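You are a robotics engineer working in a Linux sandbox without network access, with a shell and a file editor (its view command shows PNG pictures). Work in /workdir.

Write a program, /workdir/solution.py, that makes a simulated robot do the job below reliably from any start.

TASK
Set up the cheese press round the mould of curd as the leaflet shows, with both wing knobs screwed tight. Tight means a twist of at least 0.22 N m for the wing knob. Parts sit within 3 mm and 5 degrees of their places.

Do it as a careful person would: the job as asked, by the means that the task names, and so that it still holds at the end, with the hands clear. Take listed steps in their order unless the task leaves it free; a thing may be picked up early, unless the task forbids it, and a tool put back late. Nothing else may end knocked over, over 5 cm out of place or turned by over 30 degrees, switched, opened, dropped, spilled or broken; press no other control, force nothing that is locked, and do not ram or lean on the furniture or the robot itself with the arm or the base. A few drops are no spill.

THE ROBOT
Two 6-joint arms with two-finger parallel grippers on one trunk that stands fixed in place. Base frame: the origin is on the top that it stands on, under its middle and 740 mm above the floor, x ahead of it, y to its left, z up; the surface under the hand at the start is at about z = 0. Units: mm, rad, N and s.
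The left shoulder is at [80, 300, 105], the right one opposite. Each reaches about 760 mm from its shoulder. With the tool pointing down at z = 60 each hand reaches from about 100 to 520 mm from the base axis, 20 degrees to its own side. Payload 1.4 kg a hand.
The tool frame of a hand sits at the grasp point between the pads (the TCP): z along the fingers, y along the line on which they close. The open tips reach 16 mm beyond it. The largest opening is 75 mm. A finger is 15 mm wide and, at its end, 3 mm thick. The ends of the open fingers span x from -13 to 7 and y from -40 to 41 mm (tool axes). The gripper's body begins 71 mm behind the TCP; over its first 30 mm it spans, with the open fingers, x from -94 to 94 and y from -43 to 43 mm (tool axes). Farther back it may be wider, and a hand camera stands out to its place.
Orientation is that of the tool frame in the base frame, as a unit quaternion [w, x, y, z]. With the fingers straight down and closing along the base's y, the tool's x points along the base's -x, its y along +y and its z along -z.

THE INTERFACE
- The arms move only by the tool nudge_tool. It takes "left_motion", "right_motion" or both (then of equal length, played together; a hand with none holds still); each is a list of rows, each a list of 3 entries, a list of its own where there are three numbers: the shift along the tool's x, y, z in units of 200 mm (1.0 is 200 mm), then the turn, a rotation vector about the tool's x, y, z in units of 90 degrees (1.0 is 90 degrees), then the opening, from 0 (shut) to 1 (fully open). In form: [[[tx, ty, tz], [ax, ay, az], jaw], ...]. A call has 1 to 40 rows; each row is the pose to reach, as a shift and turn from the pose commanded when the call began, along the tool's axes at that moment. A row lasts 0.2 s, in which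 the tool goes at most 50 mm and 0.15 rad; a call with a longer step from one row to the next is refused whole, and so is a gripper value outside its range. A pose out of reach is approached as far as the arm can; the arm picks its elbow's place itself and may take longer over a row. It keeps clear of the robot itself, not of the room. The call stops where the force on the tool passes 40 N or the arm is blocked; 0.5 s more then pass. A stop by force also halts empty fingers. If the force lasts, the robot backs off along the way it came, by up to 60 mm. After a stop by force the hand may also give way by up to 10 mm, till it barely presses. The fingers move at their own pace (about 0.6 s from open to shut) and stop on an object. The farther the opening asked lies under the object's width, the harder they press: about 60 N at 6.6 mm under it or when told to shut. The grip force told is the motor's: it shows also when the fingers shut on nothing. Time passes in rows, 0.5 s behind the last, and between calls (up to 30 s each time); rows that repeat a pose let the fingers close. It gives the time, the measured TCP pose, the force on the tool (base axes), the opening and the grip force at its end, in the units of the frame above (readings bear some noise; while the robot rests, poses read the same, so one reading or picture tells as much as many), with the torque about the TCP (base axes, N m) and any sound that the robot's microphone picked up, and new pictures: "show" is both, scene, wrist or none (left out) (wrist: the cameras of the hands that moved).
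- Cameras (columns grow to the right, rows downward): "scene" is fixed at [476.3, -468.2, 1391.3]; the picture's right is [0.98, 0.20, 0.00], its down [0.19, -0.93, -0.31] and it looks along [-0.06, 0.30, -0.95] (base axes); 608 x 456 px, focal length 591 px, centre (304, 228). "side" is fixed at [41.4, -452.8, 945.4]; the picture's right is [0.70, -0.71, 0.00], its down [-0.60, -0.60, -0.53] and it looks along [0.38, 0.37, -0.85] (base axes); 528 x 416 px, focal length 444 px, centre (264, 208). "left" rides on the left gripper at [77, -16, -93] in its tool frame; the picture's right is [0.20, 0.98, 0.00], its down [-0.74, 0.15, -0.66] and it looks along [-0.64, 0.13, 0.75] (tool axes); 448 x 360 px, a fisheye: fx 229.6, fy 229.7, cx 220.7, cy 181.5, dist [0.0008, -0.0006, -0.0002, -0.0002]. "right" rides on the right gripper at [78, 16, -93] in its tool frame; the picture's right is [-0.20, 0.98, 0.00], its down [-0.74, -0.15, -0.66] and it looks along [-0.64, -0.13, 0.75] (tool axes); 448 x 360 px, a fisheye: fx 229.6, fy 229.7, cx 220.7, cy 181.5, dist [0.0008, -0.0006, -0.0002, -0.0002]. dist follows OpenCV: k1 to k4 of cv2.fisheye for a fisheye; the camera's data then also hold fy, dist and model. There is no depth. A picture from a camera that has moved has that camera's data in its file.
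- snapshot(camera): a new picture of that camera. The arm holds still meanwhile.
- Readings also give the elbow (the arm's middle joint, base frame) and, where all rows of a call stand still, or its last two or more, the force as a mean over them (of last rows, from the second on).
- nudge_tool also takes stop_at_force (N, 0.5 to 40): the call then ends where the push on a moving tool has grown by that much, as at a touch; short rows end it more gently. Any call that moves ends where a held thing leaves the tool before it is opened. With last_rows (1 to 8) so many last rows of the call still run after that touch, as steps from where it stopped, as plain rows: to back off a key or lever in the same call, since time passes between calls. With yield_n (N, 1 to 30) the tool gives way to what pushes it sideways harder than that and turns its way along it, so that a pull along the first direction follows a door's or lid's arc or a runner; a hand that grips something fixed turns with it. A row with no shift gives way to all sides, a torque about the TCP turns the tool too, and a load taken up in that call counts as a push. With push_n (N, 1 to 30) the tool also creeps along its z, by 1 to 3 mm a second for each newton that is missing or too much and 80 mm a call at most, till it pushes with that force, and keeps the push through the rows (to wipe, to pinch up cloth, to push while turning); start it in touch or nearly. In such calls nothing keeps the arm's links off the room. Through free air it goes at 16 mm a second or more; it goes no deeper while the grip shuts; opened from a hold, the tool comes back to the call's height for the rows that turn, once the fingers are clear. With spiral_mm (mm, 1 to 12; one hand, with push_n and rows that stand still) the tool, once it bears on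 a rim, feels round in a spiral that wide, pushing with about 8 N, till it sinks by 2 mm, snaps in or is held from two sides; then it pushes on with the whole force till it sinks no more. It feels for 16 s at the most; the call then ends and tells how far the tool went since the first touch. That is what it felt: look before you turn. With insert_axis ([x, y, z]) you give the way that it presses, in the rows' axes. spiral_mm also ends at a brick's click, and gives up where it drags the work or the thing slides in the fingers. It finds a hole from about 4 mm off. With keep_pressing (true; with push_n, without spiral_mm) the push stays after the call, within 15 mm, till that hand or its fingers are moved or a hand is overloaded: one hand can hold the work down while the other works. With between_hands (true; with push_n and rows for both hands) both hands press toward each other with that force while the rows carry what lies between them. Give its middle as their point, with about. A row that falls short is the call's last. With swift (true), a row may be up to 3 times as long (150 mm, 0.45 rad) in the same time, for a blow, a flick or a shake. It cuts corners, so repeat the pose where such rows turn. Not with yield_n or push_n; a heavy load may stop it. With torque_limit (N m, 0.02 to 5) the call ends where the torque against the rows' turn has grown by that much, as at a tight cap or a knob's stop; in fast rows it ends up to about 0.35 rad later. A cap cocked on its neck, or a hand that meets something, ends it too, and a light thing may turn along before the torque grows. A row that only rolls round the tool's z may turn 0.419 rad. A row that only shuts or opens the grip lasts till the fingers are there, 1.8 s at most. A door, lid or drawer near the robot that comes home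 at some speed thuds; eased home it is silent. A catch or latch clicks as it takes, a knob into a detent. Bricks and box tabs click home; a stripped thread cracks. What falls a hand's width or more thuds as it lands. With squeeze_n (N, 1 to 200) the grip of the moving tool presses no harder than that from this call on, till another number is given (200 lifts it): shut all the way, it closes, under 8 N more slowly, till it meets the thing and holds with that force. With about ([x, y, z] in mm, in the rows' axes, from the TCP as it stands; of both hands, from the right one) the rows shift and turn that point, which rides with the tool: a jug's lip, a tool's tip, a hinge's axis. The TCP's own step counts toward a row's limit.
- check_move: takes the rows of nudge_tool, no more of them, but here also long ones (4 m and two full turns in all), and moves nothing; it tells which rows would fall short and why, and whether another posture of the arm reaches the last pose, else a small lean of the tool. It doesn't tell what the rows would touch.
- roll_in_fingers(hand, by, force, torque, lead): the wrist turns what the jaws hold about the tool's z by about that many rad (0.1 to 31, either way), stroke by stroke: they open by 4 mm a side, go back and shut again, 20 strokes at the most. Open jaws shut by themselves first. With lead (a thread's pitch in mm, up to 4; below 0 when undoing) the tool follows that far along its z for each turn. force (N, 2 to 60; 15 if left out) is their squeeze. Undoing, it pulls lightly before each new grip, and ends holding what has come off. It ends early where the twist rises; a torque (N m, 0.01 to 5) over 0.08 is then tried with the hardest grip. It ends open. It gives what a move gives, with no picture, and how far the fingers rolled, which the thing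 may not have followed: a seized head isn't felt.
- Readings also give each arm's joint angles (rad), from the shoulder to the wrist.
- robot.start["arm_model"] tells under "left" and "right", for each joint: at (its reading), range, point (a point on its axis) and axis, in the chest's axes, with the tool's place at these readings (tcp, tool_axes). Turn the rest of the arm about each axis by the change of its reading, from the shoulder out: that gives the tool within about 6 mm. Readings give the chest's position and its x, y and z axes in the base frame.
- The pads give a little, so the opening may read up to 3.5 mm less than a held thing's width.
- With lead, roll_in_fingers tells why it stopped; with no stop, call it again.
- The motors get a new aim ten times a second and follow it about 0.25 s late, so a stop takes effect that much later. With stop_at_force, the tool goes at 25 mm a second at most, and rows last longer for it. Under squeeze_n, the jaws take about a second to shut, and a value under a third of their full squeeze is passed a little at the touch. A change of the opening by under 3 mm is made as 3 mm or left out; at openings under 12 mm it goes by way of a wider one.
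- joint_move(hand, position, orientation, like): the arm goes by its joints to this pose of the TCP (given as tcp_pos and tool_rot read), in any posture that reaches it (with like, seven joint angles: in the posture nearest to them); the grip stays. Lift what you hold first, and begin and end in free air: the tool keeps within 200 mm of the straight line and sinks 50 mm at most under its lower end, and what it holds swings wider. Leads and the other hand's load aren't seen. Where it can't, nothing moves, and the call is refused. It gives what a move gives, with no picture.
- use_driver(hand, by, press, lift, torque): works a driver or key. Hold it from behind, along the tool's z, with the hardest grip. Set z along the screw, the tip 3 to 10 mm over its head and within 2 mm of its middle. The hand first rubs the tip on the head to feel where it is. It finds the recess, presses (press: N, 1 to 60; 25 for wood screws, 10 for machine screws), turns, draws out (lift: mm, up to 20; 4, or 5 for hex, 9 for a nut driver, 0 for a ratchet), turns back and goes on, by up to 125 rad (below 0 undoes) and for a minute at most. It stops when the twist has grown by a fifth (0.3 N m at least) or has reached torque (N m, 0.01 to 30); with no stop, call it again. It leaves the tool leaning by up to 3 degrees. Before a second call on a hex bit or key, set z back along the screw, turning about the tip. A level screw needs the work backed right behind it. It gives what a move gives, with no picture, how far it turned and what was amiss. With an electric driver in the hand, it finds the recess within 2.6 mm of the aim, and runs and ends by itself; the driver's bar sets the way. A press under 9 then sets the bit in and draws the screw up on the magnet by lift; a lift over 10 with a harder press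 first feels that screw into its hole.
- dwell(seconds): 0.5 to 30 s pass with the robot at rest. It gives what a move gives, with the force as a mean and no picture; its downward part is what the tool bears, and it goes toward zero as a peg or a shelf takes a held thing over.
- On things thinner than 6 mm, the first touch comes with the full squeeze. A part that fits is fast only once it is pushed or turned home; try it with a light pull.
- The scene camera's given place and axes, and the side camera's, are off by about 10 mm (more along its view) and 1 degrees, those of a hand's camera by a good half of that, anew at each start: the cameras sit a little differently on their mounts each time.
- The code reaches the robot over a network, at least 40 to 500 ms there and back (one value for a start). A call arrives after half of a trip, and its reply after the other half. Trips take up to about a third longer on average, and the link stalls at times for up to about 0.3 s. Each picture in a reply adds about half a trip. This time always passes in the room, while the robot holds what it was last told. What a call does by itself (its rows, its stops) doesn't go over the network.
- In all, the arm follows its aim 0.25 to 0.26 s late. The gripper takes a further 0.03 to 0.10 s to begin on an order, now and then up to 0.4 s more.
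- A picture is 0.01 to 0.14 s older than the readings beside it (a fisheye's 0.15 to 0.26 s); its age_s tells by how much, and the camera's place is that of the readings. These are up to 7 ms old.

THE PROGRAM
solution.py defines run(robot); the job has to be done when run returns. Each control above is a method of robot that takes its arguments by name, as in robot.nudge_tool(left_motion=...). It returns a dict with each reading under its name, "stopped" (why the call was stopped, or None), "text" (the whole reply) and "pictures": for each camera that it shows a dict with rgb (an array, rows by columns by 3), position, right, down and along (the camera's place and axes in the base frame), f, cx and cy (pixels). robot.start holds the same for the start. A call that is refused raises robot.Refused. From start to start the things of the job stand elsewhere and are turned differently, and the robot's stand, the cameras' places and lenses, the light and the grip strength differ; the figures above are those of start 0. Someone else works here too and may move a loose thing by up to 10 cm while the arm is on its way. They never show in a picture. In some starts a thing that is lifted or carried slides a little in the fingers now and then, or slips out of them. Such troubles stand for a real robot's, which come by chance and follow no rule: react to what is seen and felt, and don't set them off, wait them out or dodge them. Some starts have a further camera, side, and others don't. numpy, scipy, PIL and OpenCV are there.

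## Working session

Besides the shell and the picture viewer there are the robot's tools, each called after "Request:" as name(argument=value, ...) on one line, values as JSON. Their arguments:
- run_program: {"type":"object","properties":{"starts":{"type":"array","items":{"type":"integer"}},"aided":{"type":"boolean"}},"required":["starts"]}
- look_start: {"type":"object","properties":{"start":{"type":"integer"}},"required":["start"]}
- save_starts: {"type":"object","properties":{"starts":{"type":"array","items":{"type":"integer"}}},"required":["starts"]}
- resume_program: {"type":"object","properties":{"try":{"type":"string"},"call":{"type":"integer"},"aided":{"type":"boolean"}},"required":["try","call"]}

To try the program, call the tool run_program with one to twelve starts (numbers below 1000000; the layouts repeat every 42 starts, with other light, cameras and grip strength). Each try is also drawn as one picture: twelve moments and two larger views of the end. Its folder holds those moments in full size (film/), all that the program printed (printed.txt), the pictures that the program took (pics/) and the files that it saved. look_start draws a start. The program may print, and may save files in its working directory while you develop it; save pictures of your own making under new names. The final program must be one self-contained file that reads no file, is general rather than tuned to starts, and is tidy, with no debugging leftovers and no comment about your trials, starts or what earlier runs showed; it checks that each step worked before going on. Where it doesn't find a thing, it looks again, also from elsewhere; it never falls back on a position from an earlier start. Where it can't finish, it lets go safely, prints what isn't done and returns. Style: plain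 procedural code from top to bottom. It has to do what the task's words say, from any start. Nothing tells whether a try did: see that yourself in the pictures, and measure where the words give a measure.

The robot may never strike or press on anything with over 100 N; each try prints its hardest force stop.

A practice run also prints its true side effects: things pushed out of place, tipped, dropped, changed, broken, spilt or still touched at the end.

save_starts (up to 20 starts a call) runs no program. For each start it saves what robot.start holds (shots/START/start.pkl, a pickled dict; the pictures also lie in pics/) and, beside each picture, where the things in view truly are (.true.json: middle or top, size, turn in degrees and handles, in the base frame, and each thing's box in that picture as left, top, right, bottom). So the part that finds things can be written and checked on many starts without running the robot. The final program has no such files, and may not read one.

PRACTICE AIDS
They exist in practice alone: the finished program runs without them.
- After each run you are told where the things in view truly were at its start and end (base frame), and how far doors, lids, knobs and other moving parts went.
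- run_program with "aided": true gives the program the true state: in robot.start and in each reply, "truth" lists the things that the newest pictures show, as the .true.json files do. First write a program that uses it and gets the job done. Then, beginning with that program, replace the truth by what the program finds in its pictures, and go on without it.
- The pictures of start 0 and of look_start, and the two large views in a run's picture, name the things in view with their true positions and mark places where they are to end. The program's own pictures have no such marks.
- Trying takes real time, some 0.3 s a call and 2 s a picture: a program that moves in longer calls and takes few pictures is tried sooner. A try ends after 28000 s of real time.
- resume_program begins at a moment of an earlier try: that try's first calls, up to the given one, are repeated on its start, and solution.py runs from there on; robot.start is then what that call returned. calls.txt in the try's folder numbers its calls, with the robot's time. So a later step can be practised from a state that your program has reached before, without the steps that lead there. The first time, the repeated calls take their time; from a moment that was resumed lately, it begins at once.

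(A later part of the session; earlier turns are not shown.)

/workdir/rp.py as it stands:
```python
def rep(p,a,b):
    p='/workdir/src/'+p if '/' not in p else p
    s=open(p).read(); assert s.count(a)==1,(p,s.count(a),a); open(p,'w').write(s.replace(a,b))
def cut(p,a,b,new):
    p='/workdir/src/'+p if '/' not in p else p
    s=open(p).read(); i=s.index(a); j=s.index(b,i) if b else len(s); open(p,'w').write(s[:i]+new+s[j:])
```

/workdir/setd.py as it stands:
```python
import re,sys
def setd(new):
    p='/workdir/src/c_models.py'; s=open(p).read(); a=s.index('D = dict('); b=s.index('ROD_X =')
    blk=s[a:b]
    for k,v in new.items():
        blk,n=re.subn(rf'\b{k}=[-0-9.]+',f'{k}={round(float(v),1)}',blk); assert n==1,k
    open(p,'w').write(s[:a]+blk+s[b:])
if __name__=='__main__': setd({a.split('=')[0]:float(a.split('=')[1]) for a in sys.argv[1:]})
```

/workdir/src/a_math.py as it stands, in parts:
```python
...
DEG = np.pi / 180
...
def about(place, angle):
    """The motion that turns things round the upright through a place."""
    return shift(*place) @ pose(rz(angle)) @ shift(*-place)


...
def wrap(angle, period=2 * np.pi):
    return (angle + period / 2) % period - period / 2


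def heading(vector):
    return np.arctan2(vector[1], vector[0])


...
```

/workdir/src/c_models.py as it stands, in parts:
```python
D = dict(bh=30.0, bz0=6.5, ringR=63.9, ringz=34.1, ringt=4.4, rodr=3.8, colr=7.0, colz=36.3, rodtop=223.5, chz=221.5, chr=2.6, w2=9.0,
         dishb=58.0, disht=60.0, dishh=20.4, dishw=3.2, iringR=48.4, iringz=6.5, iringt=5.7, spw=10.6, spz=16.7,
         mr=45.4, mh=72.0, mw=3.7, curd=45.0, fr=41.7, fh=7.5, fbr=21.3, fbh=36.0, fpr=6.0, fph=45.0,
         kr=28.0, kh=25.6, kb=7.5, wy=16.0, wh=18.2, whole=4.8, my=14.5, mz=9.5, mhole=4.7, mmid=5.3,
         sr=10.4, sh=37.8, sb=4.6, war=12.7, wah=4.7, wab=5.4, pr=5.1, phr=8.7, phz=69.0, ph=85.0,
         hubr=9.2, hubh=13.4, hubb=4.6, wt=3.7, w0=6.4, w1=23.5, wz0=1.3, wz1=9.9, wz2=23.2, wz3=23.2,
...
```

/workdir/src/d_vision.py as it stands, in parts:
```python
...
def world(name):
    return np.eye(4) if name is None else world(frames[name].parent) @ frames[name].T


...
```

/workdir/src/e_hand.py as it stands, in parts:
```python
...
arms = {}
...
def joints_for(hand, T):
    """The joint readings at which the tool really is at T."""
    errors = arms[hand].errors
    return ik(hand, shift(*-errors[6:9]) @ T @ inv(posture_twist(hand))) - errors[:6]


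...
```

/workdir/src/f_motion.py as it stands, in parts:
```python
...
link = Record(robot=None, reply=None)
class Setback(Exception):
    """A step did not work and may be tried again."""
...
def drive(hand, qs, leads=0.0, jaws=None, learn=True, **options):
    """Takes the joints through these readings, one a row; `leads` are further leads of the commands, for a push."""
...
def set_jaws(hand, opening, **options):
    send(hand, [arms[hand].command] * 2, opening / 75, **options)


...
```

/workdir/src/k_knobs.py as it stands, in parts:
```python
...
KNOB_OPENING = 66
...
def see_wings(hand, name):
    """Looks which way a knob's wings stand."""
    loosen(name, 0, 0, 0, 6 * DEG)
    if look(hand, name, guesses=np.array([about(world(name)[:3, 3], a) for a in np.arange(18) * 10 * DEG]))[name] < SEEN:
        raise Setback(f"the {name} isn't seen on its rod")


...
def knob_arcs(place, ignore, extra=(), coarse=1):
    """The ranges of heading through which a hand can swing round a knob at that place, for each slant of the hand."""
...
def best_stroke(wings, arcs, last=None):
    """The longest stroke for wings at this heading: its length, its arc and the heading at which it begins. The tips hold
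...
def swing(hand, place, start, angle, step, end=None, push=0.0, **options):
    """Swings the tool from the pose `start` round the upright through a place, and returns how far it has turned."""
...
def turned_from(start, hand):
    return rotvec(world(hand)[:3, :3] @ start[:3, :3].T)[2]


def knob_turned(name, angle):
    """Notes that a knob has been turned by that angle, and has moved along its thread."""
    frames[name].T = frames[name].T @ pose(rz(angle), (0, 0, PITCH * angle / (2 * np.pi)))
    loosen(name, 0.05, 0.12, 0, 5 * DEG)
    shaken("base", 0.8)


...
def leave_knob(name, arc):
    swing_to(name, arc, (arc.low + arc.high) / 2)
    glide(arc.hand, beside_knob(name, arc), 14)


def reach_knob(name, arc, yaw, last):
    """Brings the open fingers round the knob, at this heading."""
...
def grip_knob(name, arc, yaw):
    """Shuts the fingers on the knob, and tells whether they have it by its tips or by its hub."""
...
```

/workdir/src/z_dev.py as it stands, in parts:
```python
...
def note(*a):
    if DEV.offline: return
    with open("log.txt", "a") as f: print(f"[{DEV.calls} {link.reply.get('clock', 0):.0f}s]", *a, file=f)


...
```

```bash
cd /workdir && cat src/k_knobs.py src/x_dev.py src/y_run.py
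```

```text
# ---------------------------------------------------------------- turning a knob
# The hand can't point down a rod, so it grips the knob at a slant, by the wing tips and by the hub in turn, and swings round it.

PITCH = 1.25
KNOB_OPENING = 66
KNOB_SEAT = 213.0
TWIST = 0.3


def see_wings(hand, name):
    """Looks which way a knob's wings stand."""
    loosen(name, 0, 0, 0, 6 * DEG)
    if look(hand, name, guesses=np.array([about(world(name)[:3, 3], a) for a in np.arange(18) * 10 * DEG]))[name] < SEEN:
        raise Setback(f"the {name} isn't seen on its rod")


def arc_pose(name, arc, yaw):
    return pose(rz(yaw), world(name)[:3, 3]) @ arc.grip


def knob_arcs(place, ignore, extra=(), coarse=1):
    """The ranges of heading through which a hand can swing round a knob at that place, for each slant of the hand."""
    arcs, step = [], 4 * DEG
    slants = list(itertools.product(range(45, 91, 5), (0, -10, 10)))[::coarse]
    grips = np.array([grasp((0, 0, 17), 9, tilt, 0, roll=roll).T for tilt, roll in slants])
    for hand in SIDE:
        yaws = heading(place - arm_foot(hand)) + step * np.arange(-17, 18)
        qs = joints_for(hand, np.array([pose(rz(yaw), place) for yaw in yaws]) @ grips[:, None])
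        good = (joint_room(qs) > 0.08) & (np.abs(qs[..., 4] - np.pi / 2) < 1.36)
        if good.any():
            good[good] = clearance(hand, qs[good], wary_balls(hand, KNOB_OPENING), ignore, extra, False, 5) > 2.5
        for grip, (tilt, roll), row in zip(grips, slants, good):
            ends = np.flatnonzero(np.diff(np.r_[0, row, 0])).reshape(-1, 2)
            arcs += [Record(hand=hand, grip=grip, low=yaws[i], high=yaws[j - 1], cost=(0.8 * abs(roll) + 0.1 * abs(tilt - 58)) * DEG)
                     for i, j in ends if j - i > 5]
    return arcs


def best_stroke(wings, arcs, last=None):
    """The longest stroke for wings at this heading: its length, its arc and the heading at which it begins. The tips hold
    when they stand somewhat askew to the hand, and fingers that shut on the hub turn the wings in line."""
    best, stroke = -np.inf, (0.0, None, None)
    for arc, (offset, least, most, gain) in itertools.product(arcs, ((0, -8, 42, 0.5), (90, -22, 22, -0.8))):
        middle = (arc.low + arc.high) / 2 + 15 * DEG
        ideal = middle + wrap(wings + offset * DEG - middle, np.pi)
        yaw = np.clip(ideal, arc.low + 12 * DEG, arc.high)
        change = 0 if last is None or last is arc else 22 * DEG if arc.hand == last.hand else 50 * DEG
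        length = min(yaw - arc.low, 100 * DEG)
        score = length - arc.cost - change + min(gain * (ideal - yaw), ideal - yaw)
        if least * DEG <= ideal - yaw <= most * DEG and score > best:
            best, stroke = score, (length, arc, yaw)
    return stroke


def swing(hand, place, start, angle, step, end=None, push=0.0, **options):
    """Swings the tool from the pose `start` round the upright through a place, and returns how far it has turned."""
    end = start if end is None else about(place, -angle) @ end
    qs = joints_for(hand, np.array([about(place, t * angle) @ blend(start, end, t) for t in eased(max(abs(angle), 2.5 * step), step)]))
    if joint_room(qs).min() < -0.02:
        raise Setback(f"the {hand} arm can't reach that far")
    drive(hand, qs, np.array([give(hand, q, -push * UP, apply(inv(start), place)) for q in qs]), learn=False, **options)
    return turned_from(start, hand)


def turned_from(start, hand):
    return rotvec(world(hand)[:3, :3] @ start[:3, :3].T)[2]


def knob_turned(name, angle):
    """Notes that a knob has been turned by that angle, and has moved along its thread."""
    frames[name].T = frames[name].T @ pose(rz(angle), (0, 0, PITCH * angle / (2 * np.pi)))
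    loosen(name, 0.05, 0.12, 0, 5 * DEG)
    shaken("base", 0.8)


def room_to_swing(hand, name, place, angle):
    """How much of this swing round a place the hand can make from where it is."""
    angles = np.linspace(0, angle, 11)[1:]
    qs = joints_for(hand, np.array([about(place, a) @ world(hand) for a in angles]))
    good = joint_room(qs) > 0.02
    good[good] = clearance(hand, qs[good], wary_balls(hand, arms[hand].gap + 10), [name]) > 2
    return angle * good.cumprod().mean()


def catch_thread(hand, name, tool, holes, seat):
    """Sets the held knob on its rod and turns it with a light push. Tells whether it then withstands a light pull."""
    feel_in(hand, name, tool, holes, seat, (2.0, 3.5))
    place = seat_pose(seat, np.eye(4))[:3, 3]
    if room_to_swing(hand, name, place, -30 * DEG) > -20 * DEG:
        swing(hand, place, world(hand), room_to_swing(hand, name, place, 20 * DEG), 4 * DEG)
    turned = swing(hand, place, world(hand), min(room_to_swing(hand, name, place, -40 * DEG), -8 * DEG), 4 * DEG, push=2.5)
    drive(hand, [arms[hand].q], learn=False)
    height = world(name)[2, 3]
    glide(hand, shift(0, 0, 11) @ world(hand), 3, learn=False)
    note("thread started by", round(turned / DEG), "rose", round(world(name)[2, 3] - height, 1), link.reply[hand + "_contact_force"])  #D
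    return world(name)[2, 3] < height + 5


def start_thread(hand, name, seat):
    lower_into(hand, name, seat, catch_thread)
    yaw = heading((world(name) @ inv(seat_pose(seat, np.eye(4))))[:3, 0])
    let_go(hand, 62, "base")
    rest_at(name, seat_pose(seat, pose(rz(yaw))), 0.5, "base", 1.5, 1 * DEG)
    shaken("base", 1.5)
    see_wings(hand, name)
    note("placed", name, (inv(world("base")) @ world(name))[:3, 3])  #D


def swing_to(name, arc, yaw):
    """Swings the open fingers round the knob to a heading on an arc."""
    now, end = world(arc.hand), arc_pose(name, arc, yaw)
    swing(arc.hand, world(name)[:3, 3], now, rotvec(end[:3, :3] @ now[:3, :3].T)[2], 8 * DEG, end)


def beside_knob(name, arc):
    return stand_off(arc.hand, arc_pose(name, arc, (arc.low + arc.high) / 2), [(28, 14), (22, 8), (10, 22), (28, 0), (0, 24), (12, 4)])


def leave_knob(name, arc):
    swing_to(name, arc, (arc.low + arc.high) / 2)
    glide(arc.hand, beside_knob(name, arc), 14)


def reach_knob(name, arc, yaw, last):
    """Brings the open fingers round the knob, at this heading."""
    if last is not arc:
        if last:
            leave_knob(name, last)
        park(OTHER[arc.hand])
        travel(arc.hand, beside_knob(name, arc), KNOB_OPENING)
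        see_wings(arc.hand, name)
        glide(arc.hand, arc_pose(name, arc, (arc.low + arc.high) / 2), 8)
    swing_to(name, arc, yaw)


def grip_knob(name, arc, yaw):
    """Shuts the fingers on the knob, and tells whether they have it by its tips or by its hub."""
    hand, arm = arc.hand, arms[arc.hand]
    settle(hand, arc_pose(name, arc, yaw), 1.2, tries=2)
    set_jaws(hand, 0)
    note("grip", hand, round(arm.gap, 1), "len", round((yaw - arc.low) / DEG), "tilt", round(np.degrees(np.arccos(-arc.grip[2, 2]))), "roll", round(arc.grip[2, 1] / DEG), "askew", round(wrap(heading(world(name)[:3, 0]) - yaw, np.pi / 2) / DEG), "gap", round(world(name)[2, 3] - world(name.replace("knob", "washer"))[2, 3] - D["wah"], 1), knob_truth())  #D
    if arm.gap < 24:
        knob_turned(name, wrap(yaw - heading(world(name)[:3, 0]), np.pi))
    return 42 < arm.gap < 52 or 3 < arm.gap < 24


def stroke(name, arc, angle, step):
    """Swings the gripped knob clockwise. Returns the angle, and whether the twist has stopped it."""
    hand, start, tight = arc.hand, world(arc.hand), False
    try:
        swing(hand, world(name)[:3, 3], start, -angle, step, torque_limit=TWIST)
    except Setback as why:
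        note("stop", why)  #D
        tight = link.reply[hand + "_torque"][2] > TWIST and link.reply[hand + "_finger_gap"] > 3
        arc.cost += 3 * DEG
    turned = -turned_from(start, hand)
    note("turned", round(turned / DEG), link.reply[hand + "_torque"], link.reply[hand + "_contact_force"])  #D
    drive(hand, [arms[hand].q], learn=False)
    knob_turned(name, -turned)
    return turned, tight


def screw_down(name, till_tight):
    """Turns a knob down its rod till it touches its washer, or on till it is tight. Returns the angle turned."""
    arcs, last, total = knob_arcs(world(name)[:3, 3], [name]), None, 0.0
    for _ in range(150):
        gap, wings = world(name)[2, 3] - world(name.replace("knob", "washer"))[2, 3] - D["wah"], heading(world(name)[:3, 0])
        if not till_tight and (gap < 0.6 or total > 6.2 * 2 * np.pi):
            break
        length, arc, yaw = best_stroke(wings, arcs, last)
        if arc is None:
            raise Setback(f"no hand gets at the wings of the {name}")
        reach_knob(name, arc, yaw, last)
        last = arc
        see_wings(arc.hand, name)
        if abs(wrap(heading(world(name)[:3, 0]) - wings, np.pi)) > 14 * DEG:
            continue
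        turned, tight = stroke(name, arc, length, (2.5 if till_tight and gap < 1.5 else 6) * DEG) if grip_knob(name, arc, yaw) else (0, False)
        set_jaws(arc.hand, KNOB_OPENING)
        total += turned
        if tight:
            break
    note("total", round(total / DEG))  #D
    if last:
        leave_knob(name, last)
    return total


# ---------------------------------------------------------------- drawing the base within reach
# Where a knob would stand too far off to be turned, the base is drawn nearer and turned a little, by its rods.

ROD_GRASPS = np.array([grasp((0, 0, z), 9, tilt, 8).T for z in (75, 95, 115) for tilt in (68, 74, 82, 90)])


def rod_feet(base):
    return apply(base, np.array([[-ROD_X, 0, 0], [ROD_X, 0, 0]]))


def shortest_stroke(base):
    """The shortest stroke that a knob would get, whichever way its wings stood, with the base at that pose."""
    lengths = []
    for x in (-ROD_X, ROD_X):
        press = [("base", base), ("metal_bar", base @ shift(0, 0, 198)), ("wooden_bar", base @ shift(0, 0, 141))]
        press += [("knob", base @ shift(-x, 0, KNOB_SEAT + 3) @ turn) for turn in turns(4)[:2]]
        arcs = knob_arcs(apply(base, np.array([x, 0, KNOB_SEAT + 3])), set(things()) - {"leaflet"}, press, 2)
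        lengths += [best_stroke(wings, arcs)[0] for wings in np.arange(0, 90, 5) * DEG]
    return min(lengths)


def dragged(base, rod, place):
    """The pose of the base after one rod has been dragged to a place and the other has trailed after it."""
    along = unit(place - rod_feet(base)[1 - rod]) * (2 * rod - 1)
    return pose(rz(heading(along)), place - along * ROD_X * (2 * rod - 1))


def room_round(bases):
    """The least distance of the base's plate, at these poses, from the things on the top."""
    rim = MODELS["base"].edges[::4, :3]
    rim = np.vstack([apply(base, rim[rim[:, 2] < 32]) for base in bases])
    return min(solid_distance(solid, apply(inv(world(name)), rim)).min() for name in set(things()) - {"base"} for solid in MODELS[frames[name].kind].solids)


def handier_base():
    """A pose near to the base's own from which both knobs can be turned, or None if it stands well as it is."""
    base = world("base")
    best, goal, near = shortest_stroke(base) / DEG + 6, None, norm(rod_feet(base)).argmin()
    if best > 28:
        return None
    for way, bearing, turn in [(0, 0, -22), (0, 0, 22), *itertools.product((24, 39), range(110, 251, 28), (-22, -11, 0, 11, 22))]:
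        T = shift(*rz(bearing * DEG)[:, 0] * way) @ base @ pose(rz(turn * DEG))
        between = dragged(base, near, rod_feet(T)[near])
        room = room_round([blend(base, between, 0.5), between, T]) - min(0, room_round([base]) - 12)
        bonus = 0.4 * min(room - 25, 0) + 0.1 * (way - 39) * (bearing > 0) - 0.05 * abs(turn)
        if room > 6 and 40 + bonus > best:
            best, goal = max((best, goal), (min(shortest_stroke(T) / DEG, 40) + bonus, T), key=lambda item: item[0])
    return goal


def drag_rod(rod, place):
    """Grips a rod low down and drags it to a place."""
    foot, end = rod_feet(world("base"))[rod], dragged(world("base"), rod, place)
    tools = (shift(*foot) @ turns(36)[:, None] @ ROD_GRASPS).reshape(-1, 1, 4, 4) @ [shift(0, 0, -back) for back in (0, 25, 55)]
    widths = np.full(len(tools), 14.0)
    costs = np.array([strain(hand, tools, widths, 0) + strain(hand, shift(*place - foot) @ tools, widths, 0, ["base"], [("base", end)])
                      + tools[:, 0, 2, 3] / 40 for hand in SIDE])
    if not np.isfinite(costs.min()):
        raise Setback("no hand gets at the rod")
    side, choice = divmod(costs.argmin(), len(tools))
    hand, grip = list(SIDE)[side], inv(world("base")) @ tools[choice, 0]
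    note("drag", hand, round(costs.min(), 1), place - foot, "z", round(grip[2, 3]), "tilt", round(np.degrees(np.arccos(-grip[2, 2]))))  #D
    park(OTHER[hand])
    travel(hand, world("base") @ grip @ shift(0, 0, -55), 45)
    for back in (22, 0):
        sight(hand, "base")
        glide(hand, world("base") @ grip @ shift(0, 0, -back), 10, jaws=32 / 75)
    settle(hand, world("base") @ grip, 1.5, tries=2)
    set_jaws(hand, 0)
    start, foot = world(hand), rod_feet(world("base"))[rod]
    goal, way = shift(*place - foot) @ start, unit(place - foot)
    note("  gap", arms[hand].gap)  #D
    for pull in (3.0, 4.5, 6.0, 7.5, 9.0) if 3 < arms[hand].gap < 10 else ():
        qs = straight(hand, world(hand), goal, 5)
        drive(hand, qs, np.array([give(hand, q, min(pull, 1.5 * k + pull - 1.5) * way, np.zeros(3)) for k, q in enumerate(qs)]), learn=False)
        note("  pull", pull, (world(hand) - goal)[:3, 3], link.reply[hand + "_contact_force"])  #D
        if (goal - world(hand))[:3, 3] @ way < 3:
            break
    foot = (apply(world(hand) @ inv(start), foot + UP * grip[2, 3])) * [1, 1, 0]
    rest_at("base", dragged(world("base"), rod, foot), 4)
    let_go(hand, 45)
    look(hand, "base", guesses=np.array([about(foot, a) for a in np.array([0, -4, 4, -8, 8, -12, 12, -17, 17]) * DEG]))
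    sight(hand, "base")
    dev_truth("base")  #D


def draw_base_near():
    goal = handier_base()
    if goal is None:
        return
    note("goal", goal[:3, 3], round(heading(goal[:3, 0]) / DEG)); dev_truth("base")  #D
    near = norm(rod_feet(goal)).argmin()
    for rod in (near, 1 - near, near):
        if norm(rod_feet(goal) - rod_feet(world("base")))[rod] > 7:
            drag_rod(rod, rod_feet(goal)[rod])


def knob_truth():
    return " ".join(f"{KIND[t['name']][0]}{t['centre'][0]:.0f},{t['centre'][1]:.0f},{t['foot_top_z'][0]:.0f}/{t['yaw']:.0f}" for t in DEV.truth if KIND[t["name"]] in ("base",) or (KIND[t["name"]] == "knob" and t["centre"][2] > 100))


# ---------------------------------------------------------------- the job

def seat_of(name):
    kind, d = name.split()[0], Record(**D)
    x = ROD_X * (1 if name.endswith("1") else -1)
    if kind == "dish":
        return make_seat(kind, "base", d.ringz + 3, "base", d.bh)
    if kind == "mould":
        return make_seat(kind, "dish", 10, "dish", 4)
    if kind == "follower":
        return make_seat(kind, "mould", d.mh, "mould", d.curd, drops=(0, 4, 8))
    if kind == "block":
        return make_seat(kind, "follower", d.fph, "follower", d.fbh)
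    if kind == "wooden_bar":
        return make_seat(kind, "base", d.rodtop, "block", d.kh, drops=(0, 4, 12, 25, 40))
    if kind == "spring":
        return make_seat(kind, "base", d.rodtop, "wooden_bar", d.wh, x, drops=(0, 10, 25, 40))
    if kind == "metal_bar":
        return make_seat(kind, "base", d.rodtop, "spring 1", d.sh, drops=(0, 6, 12))
    if kind == "washer":
        return make_seat(kind, "base", d.rodtop, "metal_bar", d.mz, x, drops=(4, 8, 12))
    if kind == "knob":
        return make_seat(kind, "base", d.rodtop, "base", d.rodtop - 2.5, x)
    return make_seat(kind, "metal_bar", d.mz, "wooden_bar", d.wh, drops=(0, 10, 20))


ORDER = ["dish", "mould", "follower", "block", "wooden_bar", "spring 1", "spring 2", "metal_bar", "washer 1", "washer 2", "knob 1", "knob 2", "pin"]


def run(robot):
    link.robot = robot
    done = dev_start(robot)  #D
    if not done: draw_base_near(); done.append("base")  #D
    for name in ORDER:
        if name == "pin" and "tight" not in done:  #D
            for k in ("knob 2", "knob 1", "knob 2"):  #D
                dev_step("tighten " + k, done); screw_down(k, True)  #D
            done.append("tight")  #D
        if name in done: continue  #D
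        dev_step(name, done)  #D
        for attempt in range(4):
            try:
                if name.startswith("knob") and world(name)[2, 3] > 150: break
                seat = seat_of(name)
                hand = fetch(name, seat)
                (start_thread if name.startswith("knob") else place)(hand, name, seat)
                break
            except Setback as why:
                print(name, why); note("SETBACK", why)
                for h in SIDE: arms[h].mishaps.append(world(h))
                for h, arm in arms.items():
                    if arm.held and arm.gap > arm.held_gap - 3: return
                    if arm.held: let_go(h, 60)
                dev_find(name)
        else:
            return
        dev_truth(name)  #D
        if name.startswith("knob"):
            dev_step(name, done)  #D
            screw_down(name, False)
        done.append(name)
    for hand in SIDE:
        park(hand)
```

```bash
cd /workdir && cat src/z_dev.py; cat dev.py dv.py rp.py show.py build.py lg
```

```text
# ---------------------------------------------------------------- development only
import glob, os, pickle, sys, time
sys.path.insert(0, "/workdir")
np.set_printoptions(precision=2, suppress=True, linewidth=170, floatmode="maxprec")
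KIND = {'cheese press base': 'base', 'whey dish': 'dish', 'curd mould': 'mould', 'follower disc': 'follower', 'pusher block': 'block', 'wooden pressing bar': 'wooden_bar', 'metal cross bar': 'metal_bar', 'press spring': 'spring', 'nylon washer': 'washer', 'wing knob': 'knob', 'gauge pin': 'pin', 'peg board': 'board', 'bar rest': 'rest', 'leaflet': 'leaflet'}
DEV = Record(older=[], calls=0, views=0, truth=[], start=None, offline=False)


class Counting:
    def __init__(self, robot): self.robot = robot
    def __getattr__(self, key):
        f = getattr(self.robot, key)
        if not callable(f): return f
        def call(**kw):
            r = f(**kw); DEV.calls += 1
            if key == "snapshot" and r.get("truth"): DEV.older = (DEV.truth + DEV.older)[:60]; DEV.truth = r["truth"]
            return r
        return call


def note(*a):
    if DEV.offline: return
    with open("log.txt", "a") as f: print(f"[{DEV.calls} {link.reply.get('clock', 0):.0f}s]", *a, file=f)


def truth_pose(t):
    k = KIND[t['name']]; c = np.array(t['centre']); yaw = t['yaw'] * DEG
    if t['tilt'] > 60:
        return shift(c[0], c[1], 0) @ pose(rz(yaw)) @ RESTING[k][-1]
    T = pose(rz(yaw), [c[0], c[1], t['foot_top_z'][0]])
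    if k == 'wooden_bar' and t['tilt'] > 2:
        to = rz(-yaw) @ (np.array([260, 130 if c[1] > -50 else -130, 0]) - c)
        if t['tilt'] > 15: return pose(rz(yaw) @ rx(np.sign((rz(-yaw) @ [1, 0, 0])[1]) * t['tilt'] * DEG), c) @ shift(0, 0, -9.1)
        return pose(rz(yaw) @ ry(-np.sign(to[0]) * t['tilt'] * DEG), c) @ shift(0, 0, -9.1)
    return T @ shift(0, 8, 0) if k == 'dish' else T


def draw(view, names, s=2, rgb=None, crop=None, gamma=0.8, colours={}):
    im = (np.clip((view.rgb if rgb is None else rgb) / 255., 0, 1) ** gamma * 255).astype(np.uint8)[..., ::-1]
    im = cv2.resize(im, None, fx=s, fy=s, interpolation=cv2.INTER_CUBIC)
    for n in names:
        e = outline(view, n, 3.5)
        if len(e.points) < 1: continue
        for p in linearise(e)[0]: cv2.circle(im, tuple(((p + 0.5) * s * 16 - 8).astype(int)), 10 if s < 3 else 16, colours.get(n, (0, 255, 0)), -1, cv2.LINE_AA, 4)
    if crop is not None:
        c, r = crop; x0, y0 = int((c[0] - r) * s), int((c[1] - r) * s); w = int(2 * r * s)
        im = cv2.copyMakeBorder(im, w, w, w, w, 0)[y0 + w:y0 + 2 * w, x0 + w:x0 + 2 * w]
    return im[::-1, ::-1].copy() if view.fisheye else im


def dev_state():
    return dict(frames=frames, arms=arms, cov=belief.cov, calls=DEV.calls, views=DEV.views, extra={k: v for k, v in vars(link).items() if k not in ("robot", "reply")})


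def load_state(s):
    frames.clear(); frames.update(s["frames"]); arms.clear(); arms.update(s["arms"]); belief.cov = s["cov"]
    for a in arms.values(): a.mishaps = getattr(a, "mishaps", [])
    DEV.calls, DEV.views = s["calls"], s["views"]; vars(link).update(s.get("extra", {}))


def trace_view(view, found, wanted):
    if DEV.offline: return
    DEV.views += 1; os.makedirs("dbg", exist_ok=True); tag = f"dbg/{DEV.views:03d}_{view.camera.split()[0]}"
    s = dev_state(); s["cov"] = s["cov"].astype(np.float32)
    pickle.dump(dict(state=s, picture={**view.picture, "rgb": cv2.imencode(".png", view.picture["rgb"])[1]}, camera=view.camera, found=found, truth=DEV.truth), open(tag + ".pkl", "wb"))
    low = {n: round(a, 2) for n, a in found.items() if a < 0.3 or n in wanted}
    if "knob" not in str(wanted) or min(low.values(), default=1) < 0.4: note("look", DEV.views, view.camera.split()[0], len(found), low)


def dev_truth(name):
    for t in DEV.truth:
        if KIND[t["name"]] in (frames[name].kind, "base"):
            note("  truth", KIND[t["name"]], t["centre"], t["foot_top_z"], t["yaw"], t["tilt"])
    note("  mine", world(name)[:3, 3], "base", world("base")[:3, 3], round(heading(world("base")[:3, 0]) / DEG, 1))


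def dev_step(name, done):
    os.makedirs("ck", exist_ok=True)
    pickle.dump(dict(state=dev_state(), done=list(done), q={h: arms[h].q for h in arms}, clock=link.reply["clock"]), open(f"ck/{DEV.calls}.pkl", "wb"))
    note("=====", name, "checkpoint", DEV.calls)


def dev_start(robot):
    link.robot = Counting(robot); link.reply = robot.start
    if robot.start["clock"] > 0.5:
        best = None
        for f in glob.glob("/workdir/runs/*/ck/*.pkl"):
            if os.path.dirname(os.path.dirname(f)) != open("/workdir/resume.txt").read().strip(): continue
            c = pickle.load(open(f, "rb")); d = sum(np.abs(c["q"][h] - read_joints(robot.start, h)).sum() for h in SIDE) + 1e-4 * abs(c["clock"] - robot.start["clock"])
            if best is None or d < best[0]: best = d, c, f
        load_state(best[1]["state"]); [frames.pop(n) for n in list(frames) if n[-1] in "34"]; print("resumed", best[2], best[0]); take_readings(robot.start)
        return best[1]["done"]
    for hand in SIDE:
        add_hand(hand, read_joints(robot.start, hand), robot.start[hand + "_finger_gap"])
    import truth
    centre = [t for t in robot.start["truth"] if t["name"].startswith("cheese")][0]["centre"]
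    known = [t for s in truth.starts() if any(t["centre"] == centre for t in truth.truth(s)) for t in truth.truth(s)]
    listed = []
    for t in robot.start["truth"] + known:
        if not any(o["name"] == t["name"] and norm(np.array(o["centre"]) - t["centre"]) < 8 for o in listed): listed.append(t)
    for t in listed:
        k = KIND[t["name"]]; n = k if k not in ("spring", "washer", "knob") else f"{k} {1 + sum(x.startswith(k) for x in frames)}"
        if n not in frames and n[-1] not in "34": rest_at(n, truth_pose(t), 3)
    if "rest" not in frames:
        m, w = world("metal_bar"), world("wooden_bar")
        rest_at("rest", shift(0, 0, -14) @ m @ shift(0, 33 * np.sign((inv(m) @ w)[1, 3]), 0), 4)
    note(things())
    for hand in SIDE:
        look(hand)
    return []


def dev_find(name):
    for h in SIDE: park(h)
    take_view("scene")
    k = frames[name].kind
    ts = [t for t in DEV.truth + DEV.older if KIND[t["name"]] == k and not any(frames[o].kind == k and o != name and norm(apply(world(o), MODELS[k].middle) - t["centre"]) < 10 for o in things())]
    if ts:
        rest_at(name, truth_pose(ts[0]), 3); note("refound", name, ts[0]["centre"], ts[0]["tilt"])


def dev_move(hand, was, part):
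    arm = arms[hand]
    if np.abs(part[-1][0] - arm.q).max() > 7 * DEG: note("LAG", (part[-1][0] - arm.q) / DEG, link.reply["text"][:300].replace("\n", " "))
    with open("moves.pkl", "ab") as f:
        pickle.dump(dict(hand=hand, call=DEV.calls, q0=was[0], c0=was[1], rows=np.array([c for c, _ in part]), q=arm.q, held=arm.held, load=load_give(hand, arm.q), stopped=link.reply["stopped"], force=link.reply[hand + "_contact_force"], torque=link.reply[hand + "_torque"]), f)


def dev_rel(name):
    ts = {KIND[t["name"]]: t for t in sorted(DEV.truth, key=lambda t: -norm(np.array(t["centre"]) - world(name)[:3, 3]))}
    k = frames[name].kind
    if k in ts and "base" in ts:
        mine = apply(world(name), MODELS[k].middle) - world("base")[:3, 3]; true = np.array(ts[k]["centre"]) - [*ts["base"]["centre"][:2], 0]
        note("   belief - truth", (mine - true).round(0))
import sys,glob,pickle,json,time,os
sys.path.insert(0,'/workdir')
_files=[f for f in sorted(glob.glob('/workdir/src/[a-z]_*.py'))]
for _f in _files: exec(compile(open(_f).read(),_f,'exec'))
from mont import mont
np.set_printoptions(precision=2,suppress=True,linewidth=170)
def all_truth(s,extra=()):
    import truth as tr
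    out=tr.truth(s%42 if s!=60 else 60)
    for t in extra:
        if not any(o['name']==t['name'] and np.linalg.norm(np.array(o['centre'])-t['centre'])<3 for o in out): out.append(t)
    return out
def clear():
    frames.clear(); arms.clear(); belief.cov=np.zeros((0,0))
def put_truth(things,sig=(0.4,0.2,0.1*DEG,0.4*DEG)):
    names=[]
    for t in things:
        k=KIND[t['name']]
        if k not in MODELS or 3<t['tilt']<60: continue
        n=k if k not in('spring','washer','knob') else f"{k} {1+sum(x.startswith(k) for x in names)}"
        if n in names: continue
        put(n,truth_pose(t),sig,None,k); names.append(n)
    return names
def read_q(r,h):
    w,x,y,z=r[h+'_tool_rot']; T=pose(Rotation.from_quat([x,y,z,w]).as_matrix(),r[h+'_tcp_pos']); return ik(h,T)
def campose(p): 
    U,_,V=np.linalg.svd(np.array([p['right'],p['down'],p['along']]).T); return pose(U@V,p['position'])
DEV.offline=True
def load_look(f):
    d=pickle.load(open(f,'rb')); load_state(d['state']); belief.cov=belief.cov.astype(float)
    p=dict(d['picture']); p['rgb']=cv2.imdecode(p['rgb'],1); v=make_view(d['camera'],p); v.picture=p
    return v,d
from dev import *
def who(hand,q=None,balls=None):
    q=arms[hand].q if q is None else q; balls=hand_balls(hand,arms[hand].gap) if balls is None else balls
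    out={}; allt=things()
    for tag,b in(('hand',balls),('links',np.array([[0,0,-120.,-500]]))):
        base=clearance(hand,q[None],b,allt,other_arm=False)[0]; out[tag]=base
        for n in allt:
            v=clearance(hand,q[None],b,[m for m in allt if m!=n],other_arm=False)[0]
            if v<base: out[tag+':'+n]=v
    return {k:round(float(v),1) for k,v in out.items() if v<30}
def looks(run,ids):
    for i in ids:
        for f in glob.glob(f'runs/{run}*/dbg/{i:03d}_*.pkl'): yield (i,*load_look(f))
def tru(d,k): return [(t['centre'],t['yaw'],t['tilt']) for t in d['truth'] if KIND[t['name']]==k]
def rep(p,a,b):
    p='/workdir/src/'+p if '/' not in p else p
    s=open(p).read(); assert s.count(a)==1,(p,s.count(a),a); open(p,'w').write(s.replace(a,b))
def cut(p,a,b,new):
    p='/workdir/src/'+p if '/' not in p else p
    s=open(p).read(); i=s.index(a); j=s.index(b,i) if b else len(s); open(p,'w').write(s[:i]+new+s[j:])
from dev import *
# show.py run ids [scale] [cols] [raw]
run=glob.glob(f'runs/{sys.argv[1]}*')[0]; ids=[]
for a in sys.argv[2].split(','): ids+=list(range(int(a.split('-')[0]),int(a.split('-')[-1])+1))
sc=float(sys.argv[3]) if len(sys.argv)>3 else 1.3; cols=int(sys.argv[4]) if len(sys.argv)>4 else 3; ims=[]
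for i in ids:
    f=glob.glob(f'{run}/dbg/{i:03d}_*.pkl')
    if not f: continue
    v,d=load_look(f[0]); names=[n for n,fr in frames.items() if fr.kind and fr.kind!='palm'] if len(sys.argv)<6 else []
    im=draw(v,names,sc,v.picture['rgb'],colours={n:(0,0,255) for n,a in d['found'].items() if a<SEEN}); cv2.putText(im,os.path.basename(f[0])[:-4],(3,14),0,.5,(0,255,255)); ims.append(im)
mont(ims,cols,'v/a.png')
#!/usr/bin/env python3
import sys,glob,re
mode=sys.argv[1] if len(sys.argv)>1 else 'dev'
text=''
for f in sorted(glob.glob('/workdir/src/[a-z]_*.py')):
    if mode=='final' and f.endswith('_dev.py'): continue
    text+=open(f).read()
if mode=='final': text=''.join(l for l in text.splitlines(True) if not l.rstrip().endswith('#D'))
else: text='import os\nos.environ["OMP_NUM_THREADS"]=os.environ["OPENBLAS_NUM_THREADS"]="1"\n'+text
compile(text,'solution.py','exec')
open('/workdir/solution.py','w').write(text); print(mode,text.count('\n'),'lines')
#!/bin/bash
# lg RUN [from-pattern] : compact log
sed -n "/${2:-.}/,\$p" runs/$1/log.txt | cut -d' ' -f1,3- | tr -s ' ' | sed 's/\.0\b//g' | cut -c1-${W:-170}
```

```bash
cd /workdir && python3 setd.py wt=3.9 w2=6.8 wz0=0.5 wah=4.85 sr=10.5 sh=38.1 rodtop=222.4 chz=220.6 && cat > /tmp/e.py <<'EOF'
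import sys; sys.path.insert(0,'/workdir')
from rp import *
rep('k_knobs.py','TWIST = 0.3\n','TIGHT = 0.5\n')
cut('k_knobs.py','def stroke(name, arc','# ---------------------------------------------------------------- drawing','''def twist_on(hand, place):
    """The torque with which what the hand grips withstands a clockwise turn round the upright through a place."""
    lever = (world(hand)[:3, 3] - place) / 1000
    return link.reply[hand + "_torque"][2] + np.cross(lever, link.reply[hand + "_contact_force"])[2]


def stroke(name, arc, angle, careful):
    """Swings the gripped knob clockwise: a small step first, or small steps all the way, feeling the twist after each.
    Returns the angle turned and the twist, which counts as half of tight where the twist has stopped a long swing."""
    hand, start, place, twist = arc.hand, world(arc.hand), world(name)[:3, 3], 0.0
    try:
        for turn in np.arange(3 * DEG, angle if careful else 4 * DEG, 3 * DEG):
            drive(hand, [joints_for(hand, about(place, -turn) @ start)] * 2, learn=False)
            twist = twist_on(hand, place)
            if twist > 0.25: note("   step", round(turn / DEG), round(-turned_from(start, hand) / DEG, 1), round(twist, 2))  #D
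            if twist > TIGHT:
                break
        if not careful and twist < TIGHT:
            now = turned_from(start, hand)
            swing(hand, place, about(place, now) @ start, -angle - now, 6 * DEG, torque_limit=0.3)
            twist = twist_on(hand, place)
    except Setback as why:
        note("stop", why)  #D
        twist = 0.6 * TIGHT * ("torque" in str(why))
        arc.cost += 3 * DEG
    turned = -turned_from(start, hand)
    note("turned", round(turned / DEG), round(twist, 2), link.reply[hand + "_torque"], link.reply[hand + "_contact_force"])  #D
    drive(hand, [arms[hand].q], learn=False)
    knob_turned(name, -turned)
    return turned, twist


def washer_gap(name):
    return world(name)[2, 3] - world(name.replace("knob", "washer"))[2, 3] - D["wah"]


def screw_down(name, till_tight):
    """Turns a knob down its rod till it touches its washer, or on till it is tight."""
    arcs, last, total, twist = knob_arcs(world(name)[:3, 3], [name]), None, 0.0, 0.0
    for _ in range(160):
        if twist > TIGHT or (not till_tight and (washer_gap(name) < 0.6 or total > 6.2 * 2 * np.pi)):
            break
        wings = heading(world(name)[:3, 0])
        length, arc, yaw = best_stroke(wings, arcs, last)
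        if arc is None:
            raise Setback(f"no hand gets at the wings of the {name}")
        reach_knob(name, arc, yaw, last)
        last = arc
        see_wings(arc.hand, name)
        if abs(wrap(heading(world(name)[:3, 0]) - wings, np.pi)) > 14 * DEG:
            continue
        if grip_knob(name, arc, yaw):
            turned, twist = stroke(name, arc, length, washer_gap(name) < 0.6 or twist > 0.55 * TIGHT)
            total += turned
        set_jaws(arc.hand, KNOB_OPENING)
    note("total", round(total / DEG))  #D
    if last:
        leave_knob(name, last)
    if twist < TIGHT if till_tight else washer_gap(name) > 2:
        raise Setback(f"the {name} doesn't come tight")


''')
rep('y_run.py','d.rodtop - 2.5','d.rodtop - 2.3')
EOF
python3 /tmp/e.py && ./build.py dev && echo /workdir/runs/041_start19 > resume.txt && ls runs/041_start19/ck
```

```text
dev 2148 lines
519.pkl
596.pkl
749.pkl
```

Request:
resume_program(try="041_start19", call=749, aided=true)

```text
start 19: the program ran to its end; ended at 1738 s after 294 calls; force stops 0; side effects: none; picture: runs/042_start19/film.png
truly, at the start (base frame, mm): cheese press base middle [420.0, 250.0, 112.0], turned -90.0 degrees; whey dish middle [340.0, 507.0, 11.0], turned 167.0 degrees; curd mould middle [284.0, 37.0, 36.0], turned -104.0 degrees; follower disc middle [421.0, 36.0, 23.0], turned -102.0 degrees; pusher block middle [365.0, -103.0, 13.0], turned 19.0 degrees; wooden pressing bar middle [199.0, 239.0, 24.0], turned 90.0 degrees; gauge pin middle [541.0, 456.0, 53.0], turned -103.0 degrees; press spring middle [531.0, 303.0, 19.0], turned 165.0 degrees; press spring middle [420.0, 627.0, 19.0], turned 75.0 degrees; metal cross bar middle [277.0, 260.0, 19.0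], turned -92.0 degrees; nylon washer middle [522.0, 615.0, 23.0], turned -103.0 degrees; nylon washer middle [510.0, 567.0, 23.0], turned -103.0 degrees; wing knob middle [207.0, -127.0, 10.0], turned -102.0 degrees; wing knob middle [54.0, 107.0, 10.0], turned -84.0 degrees; bar rest middle [244.0, 261.0, 7.0], turned -92.0 degrees; leaflet middle [647.0, -91.0, 133.0], turned -87.0 degrees
truly, at the end (base frame, mm): cheese press base middle [415.0, 249.0, 112.0], turned -92.0 degrees; whey dish middle [408.0, 250.0, 40.0], turned -96.0 degrees; curd mould middle [417.0, 250.0, 70.0], turned -97.0 degrees; follower disc middle [416.0, 249.0, 101.0], turned -78.0 degrees; pusher block middle [416.0, 249.0, 127.0], turned 25.0 degrees; wooden pressing bar middle [415.0, 249.0, 150.0], turned 88.0 degrees; gauge pin middle [415.0, 247.0, 203.0], turned -123.0 degrees; press spring middle [411.0, 154.0, 179.0], turned -168.0 degrees; press spring middle [419.0, 343.0, 178.0], turned 23.0 degrees; metal cross bar middle [415.0, 248.0, 202.0], turned 88.0 degrees; nylon washer middle [411.0, 154.0, 210.0], turned -152.0 degrees; nylon washer middle [418.0, 343.0, 210.0], turned -123.0 degrees; wing knob middle [412.0, 154.0, 224.0], turned 9.0 degrees; wing knob middle [419.0, 344.0, 224.0], turned -99.0 degrees; bar rest middle [245.0, 261.0, 7.0], turned -92.0 degrees; peg board middle [532.0, 536.0, 18.0], turned -103.0 degrees
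resumed /workdir/runs/041_start19/ck/749.pkl 0.03023273420484576
```

```bash
cd /workdir && ./lg 042_start19 | tail -120
```

```text
[749 ===== tighten knob 2 checkpoint 749
[756 grip left 47.1 len 90 tilt 60 roll 0 askew 0 gap 0.5 b419,251,0/-90 k419,346,213/-57
[786 turned 90 0.08 [-0.09, -0.09, 0.05] [-2.4, -1.8, -0.3]
[793 grip left 18 len 90 tilt 60 roll 0 askew 4 gap 0.3 b419,251,0/-90 k419,346,213/-143
[822 turned 87 0.1 [0, 0.15, 0.09] [-1.1, -1.6, -0.1]
[828 grip left 47.5 len 93 tilt 60 roll 0 askew 5 gap 0.3 b419,251,0/-90 k419,346,213/130
[859 turned 93 0.15 [0.01, 0.14, 0.13] [-0.9, -1.3, -0.6]
[866 grip left 18.1 len 95 tilt 60 roll 0 askew 0 gap 0.1 b419,251,0/-90 k419,346,212/37
[897 turned 93 0.13 [0.09, 0.14, 0.11] [-0.2, -3.2, 0.3]
[903 grip left 47.2 len 92 tilt 60 roll 0 askew 0 gap 0.2 b419,251,0/-90 k419,346,212/-55
[914 step 33 32 0.25
[918 step 45 43 1.15
[918 turned 43 1.15 [0.46, -0.15, 1.1] [-1.6, -5.6, -3.3]
[920 total 405
[922 ===== tighten knob 1 checkpoint 922
[930 grip right 47.1 len 101 tilt 85 roll 0 askew 1 gap -0 b418,251,0/-90 k418,156,213/-178 k419,346,212/-98
[958 step 84 83.6 0.25
[963 turned 99 0.21 [0.16, -0.08, 0.14] [-3.3, -6.3, -2.7]
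[969 grip right 18 len 93 tilt 85 roll 0 askew -1 gap -0.3 b418,251,0/-90 k418,156,213/83 k419,346,212/-98
[983 step 42 41.8 0.26
[993 step 72 71.7 0.3
[994 step 75 74.3 0.65
[994 turned 74 0.65 [0.21, 0.13, 0.59] [-3.5, -6.4, 0.9]
[996 total 173
[998 ===== tighten knob 2 checkpoint 998
[1007 grip left 21.3 len 116 tilt 75 roll 0 askew 23 gap -0 b420,251,0/-90 k420,156,212/12 k419,346,212/-97
[1008 step 3 2.4 1.43
[1008 turned 2 1.43 [-0.17, 0.65, 1.4] [2, -7, 2.9]
[1010 total 2
[1012 ===== pin checkpoint 1012
[1012 plan pin left cost 1.1 tilt 54 [-9.58 0. 79.32] None
[1014 look 153 left 3 {'pin': 0.58}
[1016 look 154 left 1 {'pin': 0.49}
[1021 closed pin 16.3 [-0.05 -1.03 0.28]
[1022 lifted pin 16.3 bias [ 0.06 -0.2 0.21 -0.17 -0.03 0.14]
[1023 look 155 left 1 {'pin': 0.66}
[1023 place pin cost 0.48 drop 0
[1025 look 156 left 6 {'pin': 0.51}
[1027 look 157 left 8 {'metal_bar': 0.75, 'pin': 0.55}
[1030 lined up 1.9 [[-1.3, -0.4, 6.6]]
[1030 belief - truth [-2. 1. -3.]
[1034 sunk [[1.1, -0.7, -6.6]] [1.7, -0.6, 1.1]
[1035 down 0.2 lean 0.1 [0.2, -0.2, 1.3]
[1036 down 0.3 lean 0.3 [1, 1.4, 2.2]
[1037 down -0.2 lean 0.5 [1.7, -0.3, 2]
[1038 seated [-3.39 -1.96 1.05] [1.5, 0.7, 2.3]
[1042 look 158 left 9 {'pin': 0.73}
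[1042 placed pin seen 0.73 [ 1.6 0.84 160.34] high -0 lean 1.5
[1042 truth base [415, 249, 112] [0, 224] -92 0
[1042 truth pin [415, 247, 203] [159, 246] -123 6
[1042 mine [417.84 249.79 158.75] base [415.93 251.56 -1.61] -91
```

View /workdir/runs/042_start19/film.png

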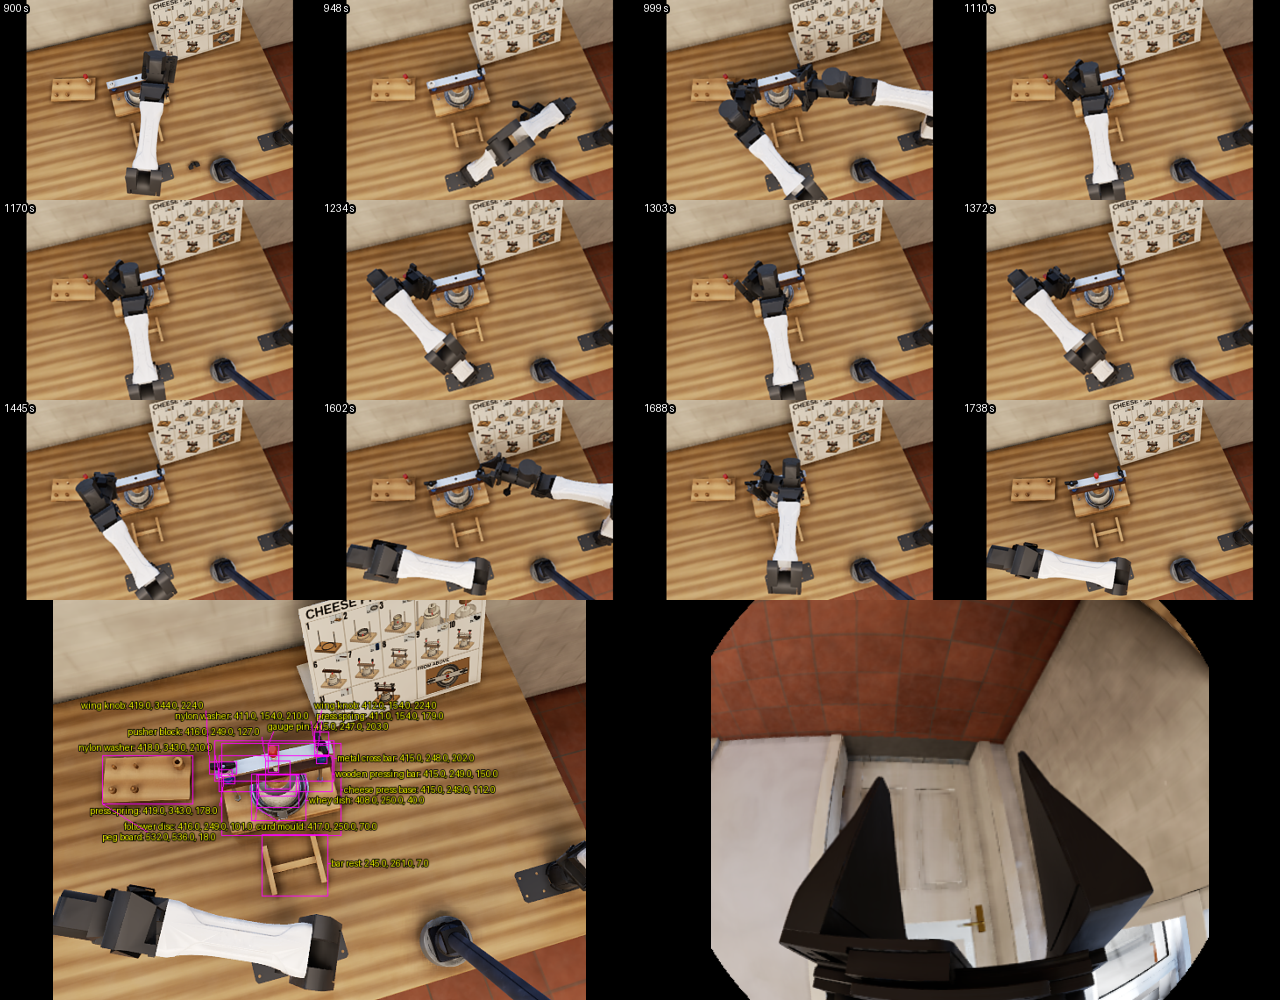

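```bash
cd /workdir && for r in runs/03[3-8]_*; do if grep -q "truth dish" $r/log.txt 2>/dev/null; then echo $r; grep -B3 -A1 "truth dish" $r/log.txt | cut -d' ' -f3- | tr -s ' ' | cut -c1-130; fi; done 2>/dev/null | head -70; python3 show.py 042 155-158 1.3 2
```

```text
runs/038_start1
look 9 left 5 {'dish': 0.67}
placed dish seen 0.67 [-0.54 1.31 29.6 ] high -0.4 lean 0.6
 truth base [440.0, 155.0, 112.0] [0.0, 224.0] -79.0 0
 truth dish [433.0, 154.0, 41.0] [30.0, 51.0] -79.0 0
 mine [438.93 156.76 29.77] base [437.85 156.04 -0.23] -78.9
runs/038_start19
look 8 left 9 {'spring 3': 0.01, 'spring 4': 0.03, 'dish': 0.73}
placed dish seen 0.73 [-0.81 -1.13 29.1 ] high -0.9 lean 0.3
 truth base [420.0, 250.0, 112.0] [0.0, 224.0] -90.0 0
 truth dish [411.0, 251.0, 41.0] [30.0, 51.0] -93.0 0
 mine [418.23 250.9 29.76] base [419.21 250.07 -0.24] -90.1
runs/038_start3
look 16 right 6 {'dish': 0.68}
placed dish seen 0.68 [-0.72 0.2 30.37] high 0.4 lean 0.3
 truth base [490.0, -65.0, 112.0] [0.0, 224.0] 26.0 0
 truth dish [486.0, -57.0, 41.0] [30.0, 51.0] -153.0 0
 mine [488.75 -64.27 29.66] base [489.45 -64.25 -0.34] 25.9
runs/038_start34
look 23 left 5 {'dish': 0.62}
placed dish seen 0.62 [-1.05 -0.07 30.6 ] high 0.6 lean 0.5
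 truth base [571.0, 121.0, 112.0] [0.0, 224.0] 14.0 0
 truth dish [572.0, 113.0, 41.0] [30.0, 51.0] 10.0 0
 mine [572.28 121.82 28.86] base [573.36 122.05 -1.14] 13.6
runs/038_start38
look 19 right 4 {'dish': 0.6}
placed dish seen 0.6 [-0.15 -0.66 29.04] high -1.0 lean 0.7
 truth base [517.0, 51.0, 112.0] [0.0, 224.0] 5.0 0
 truth dish [515.0, 59.0, 41.0] [30.0, 51.0] -173.0 0
 mine [518.63 50.36 28.31] base [518.81 51.06 -1.69] 4.4
```

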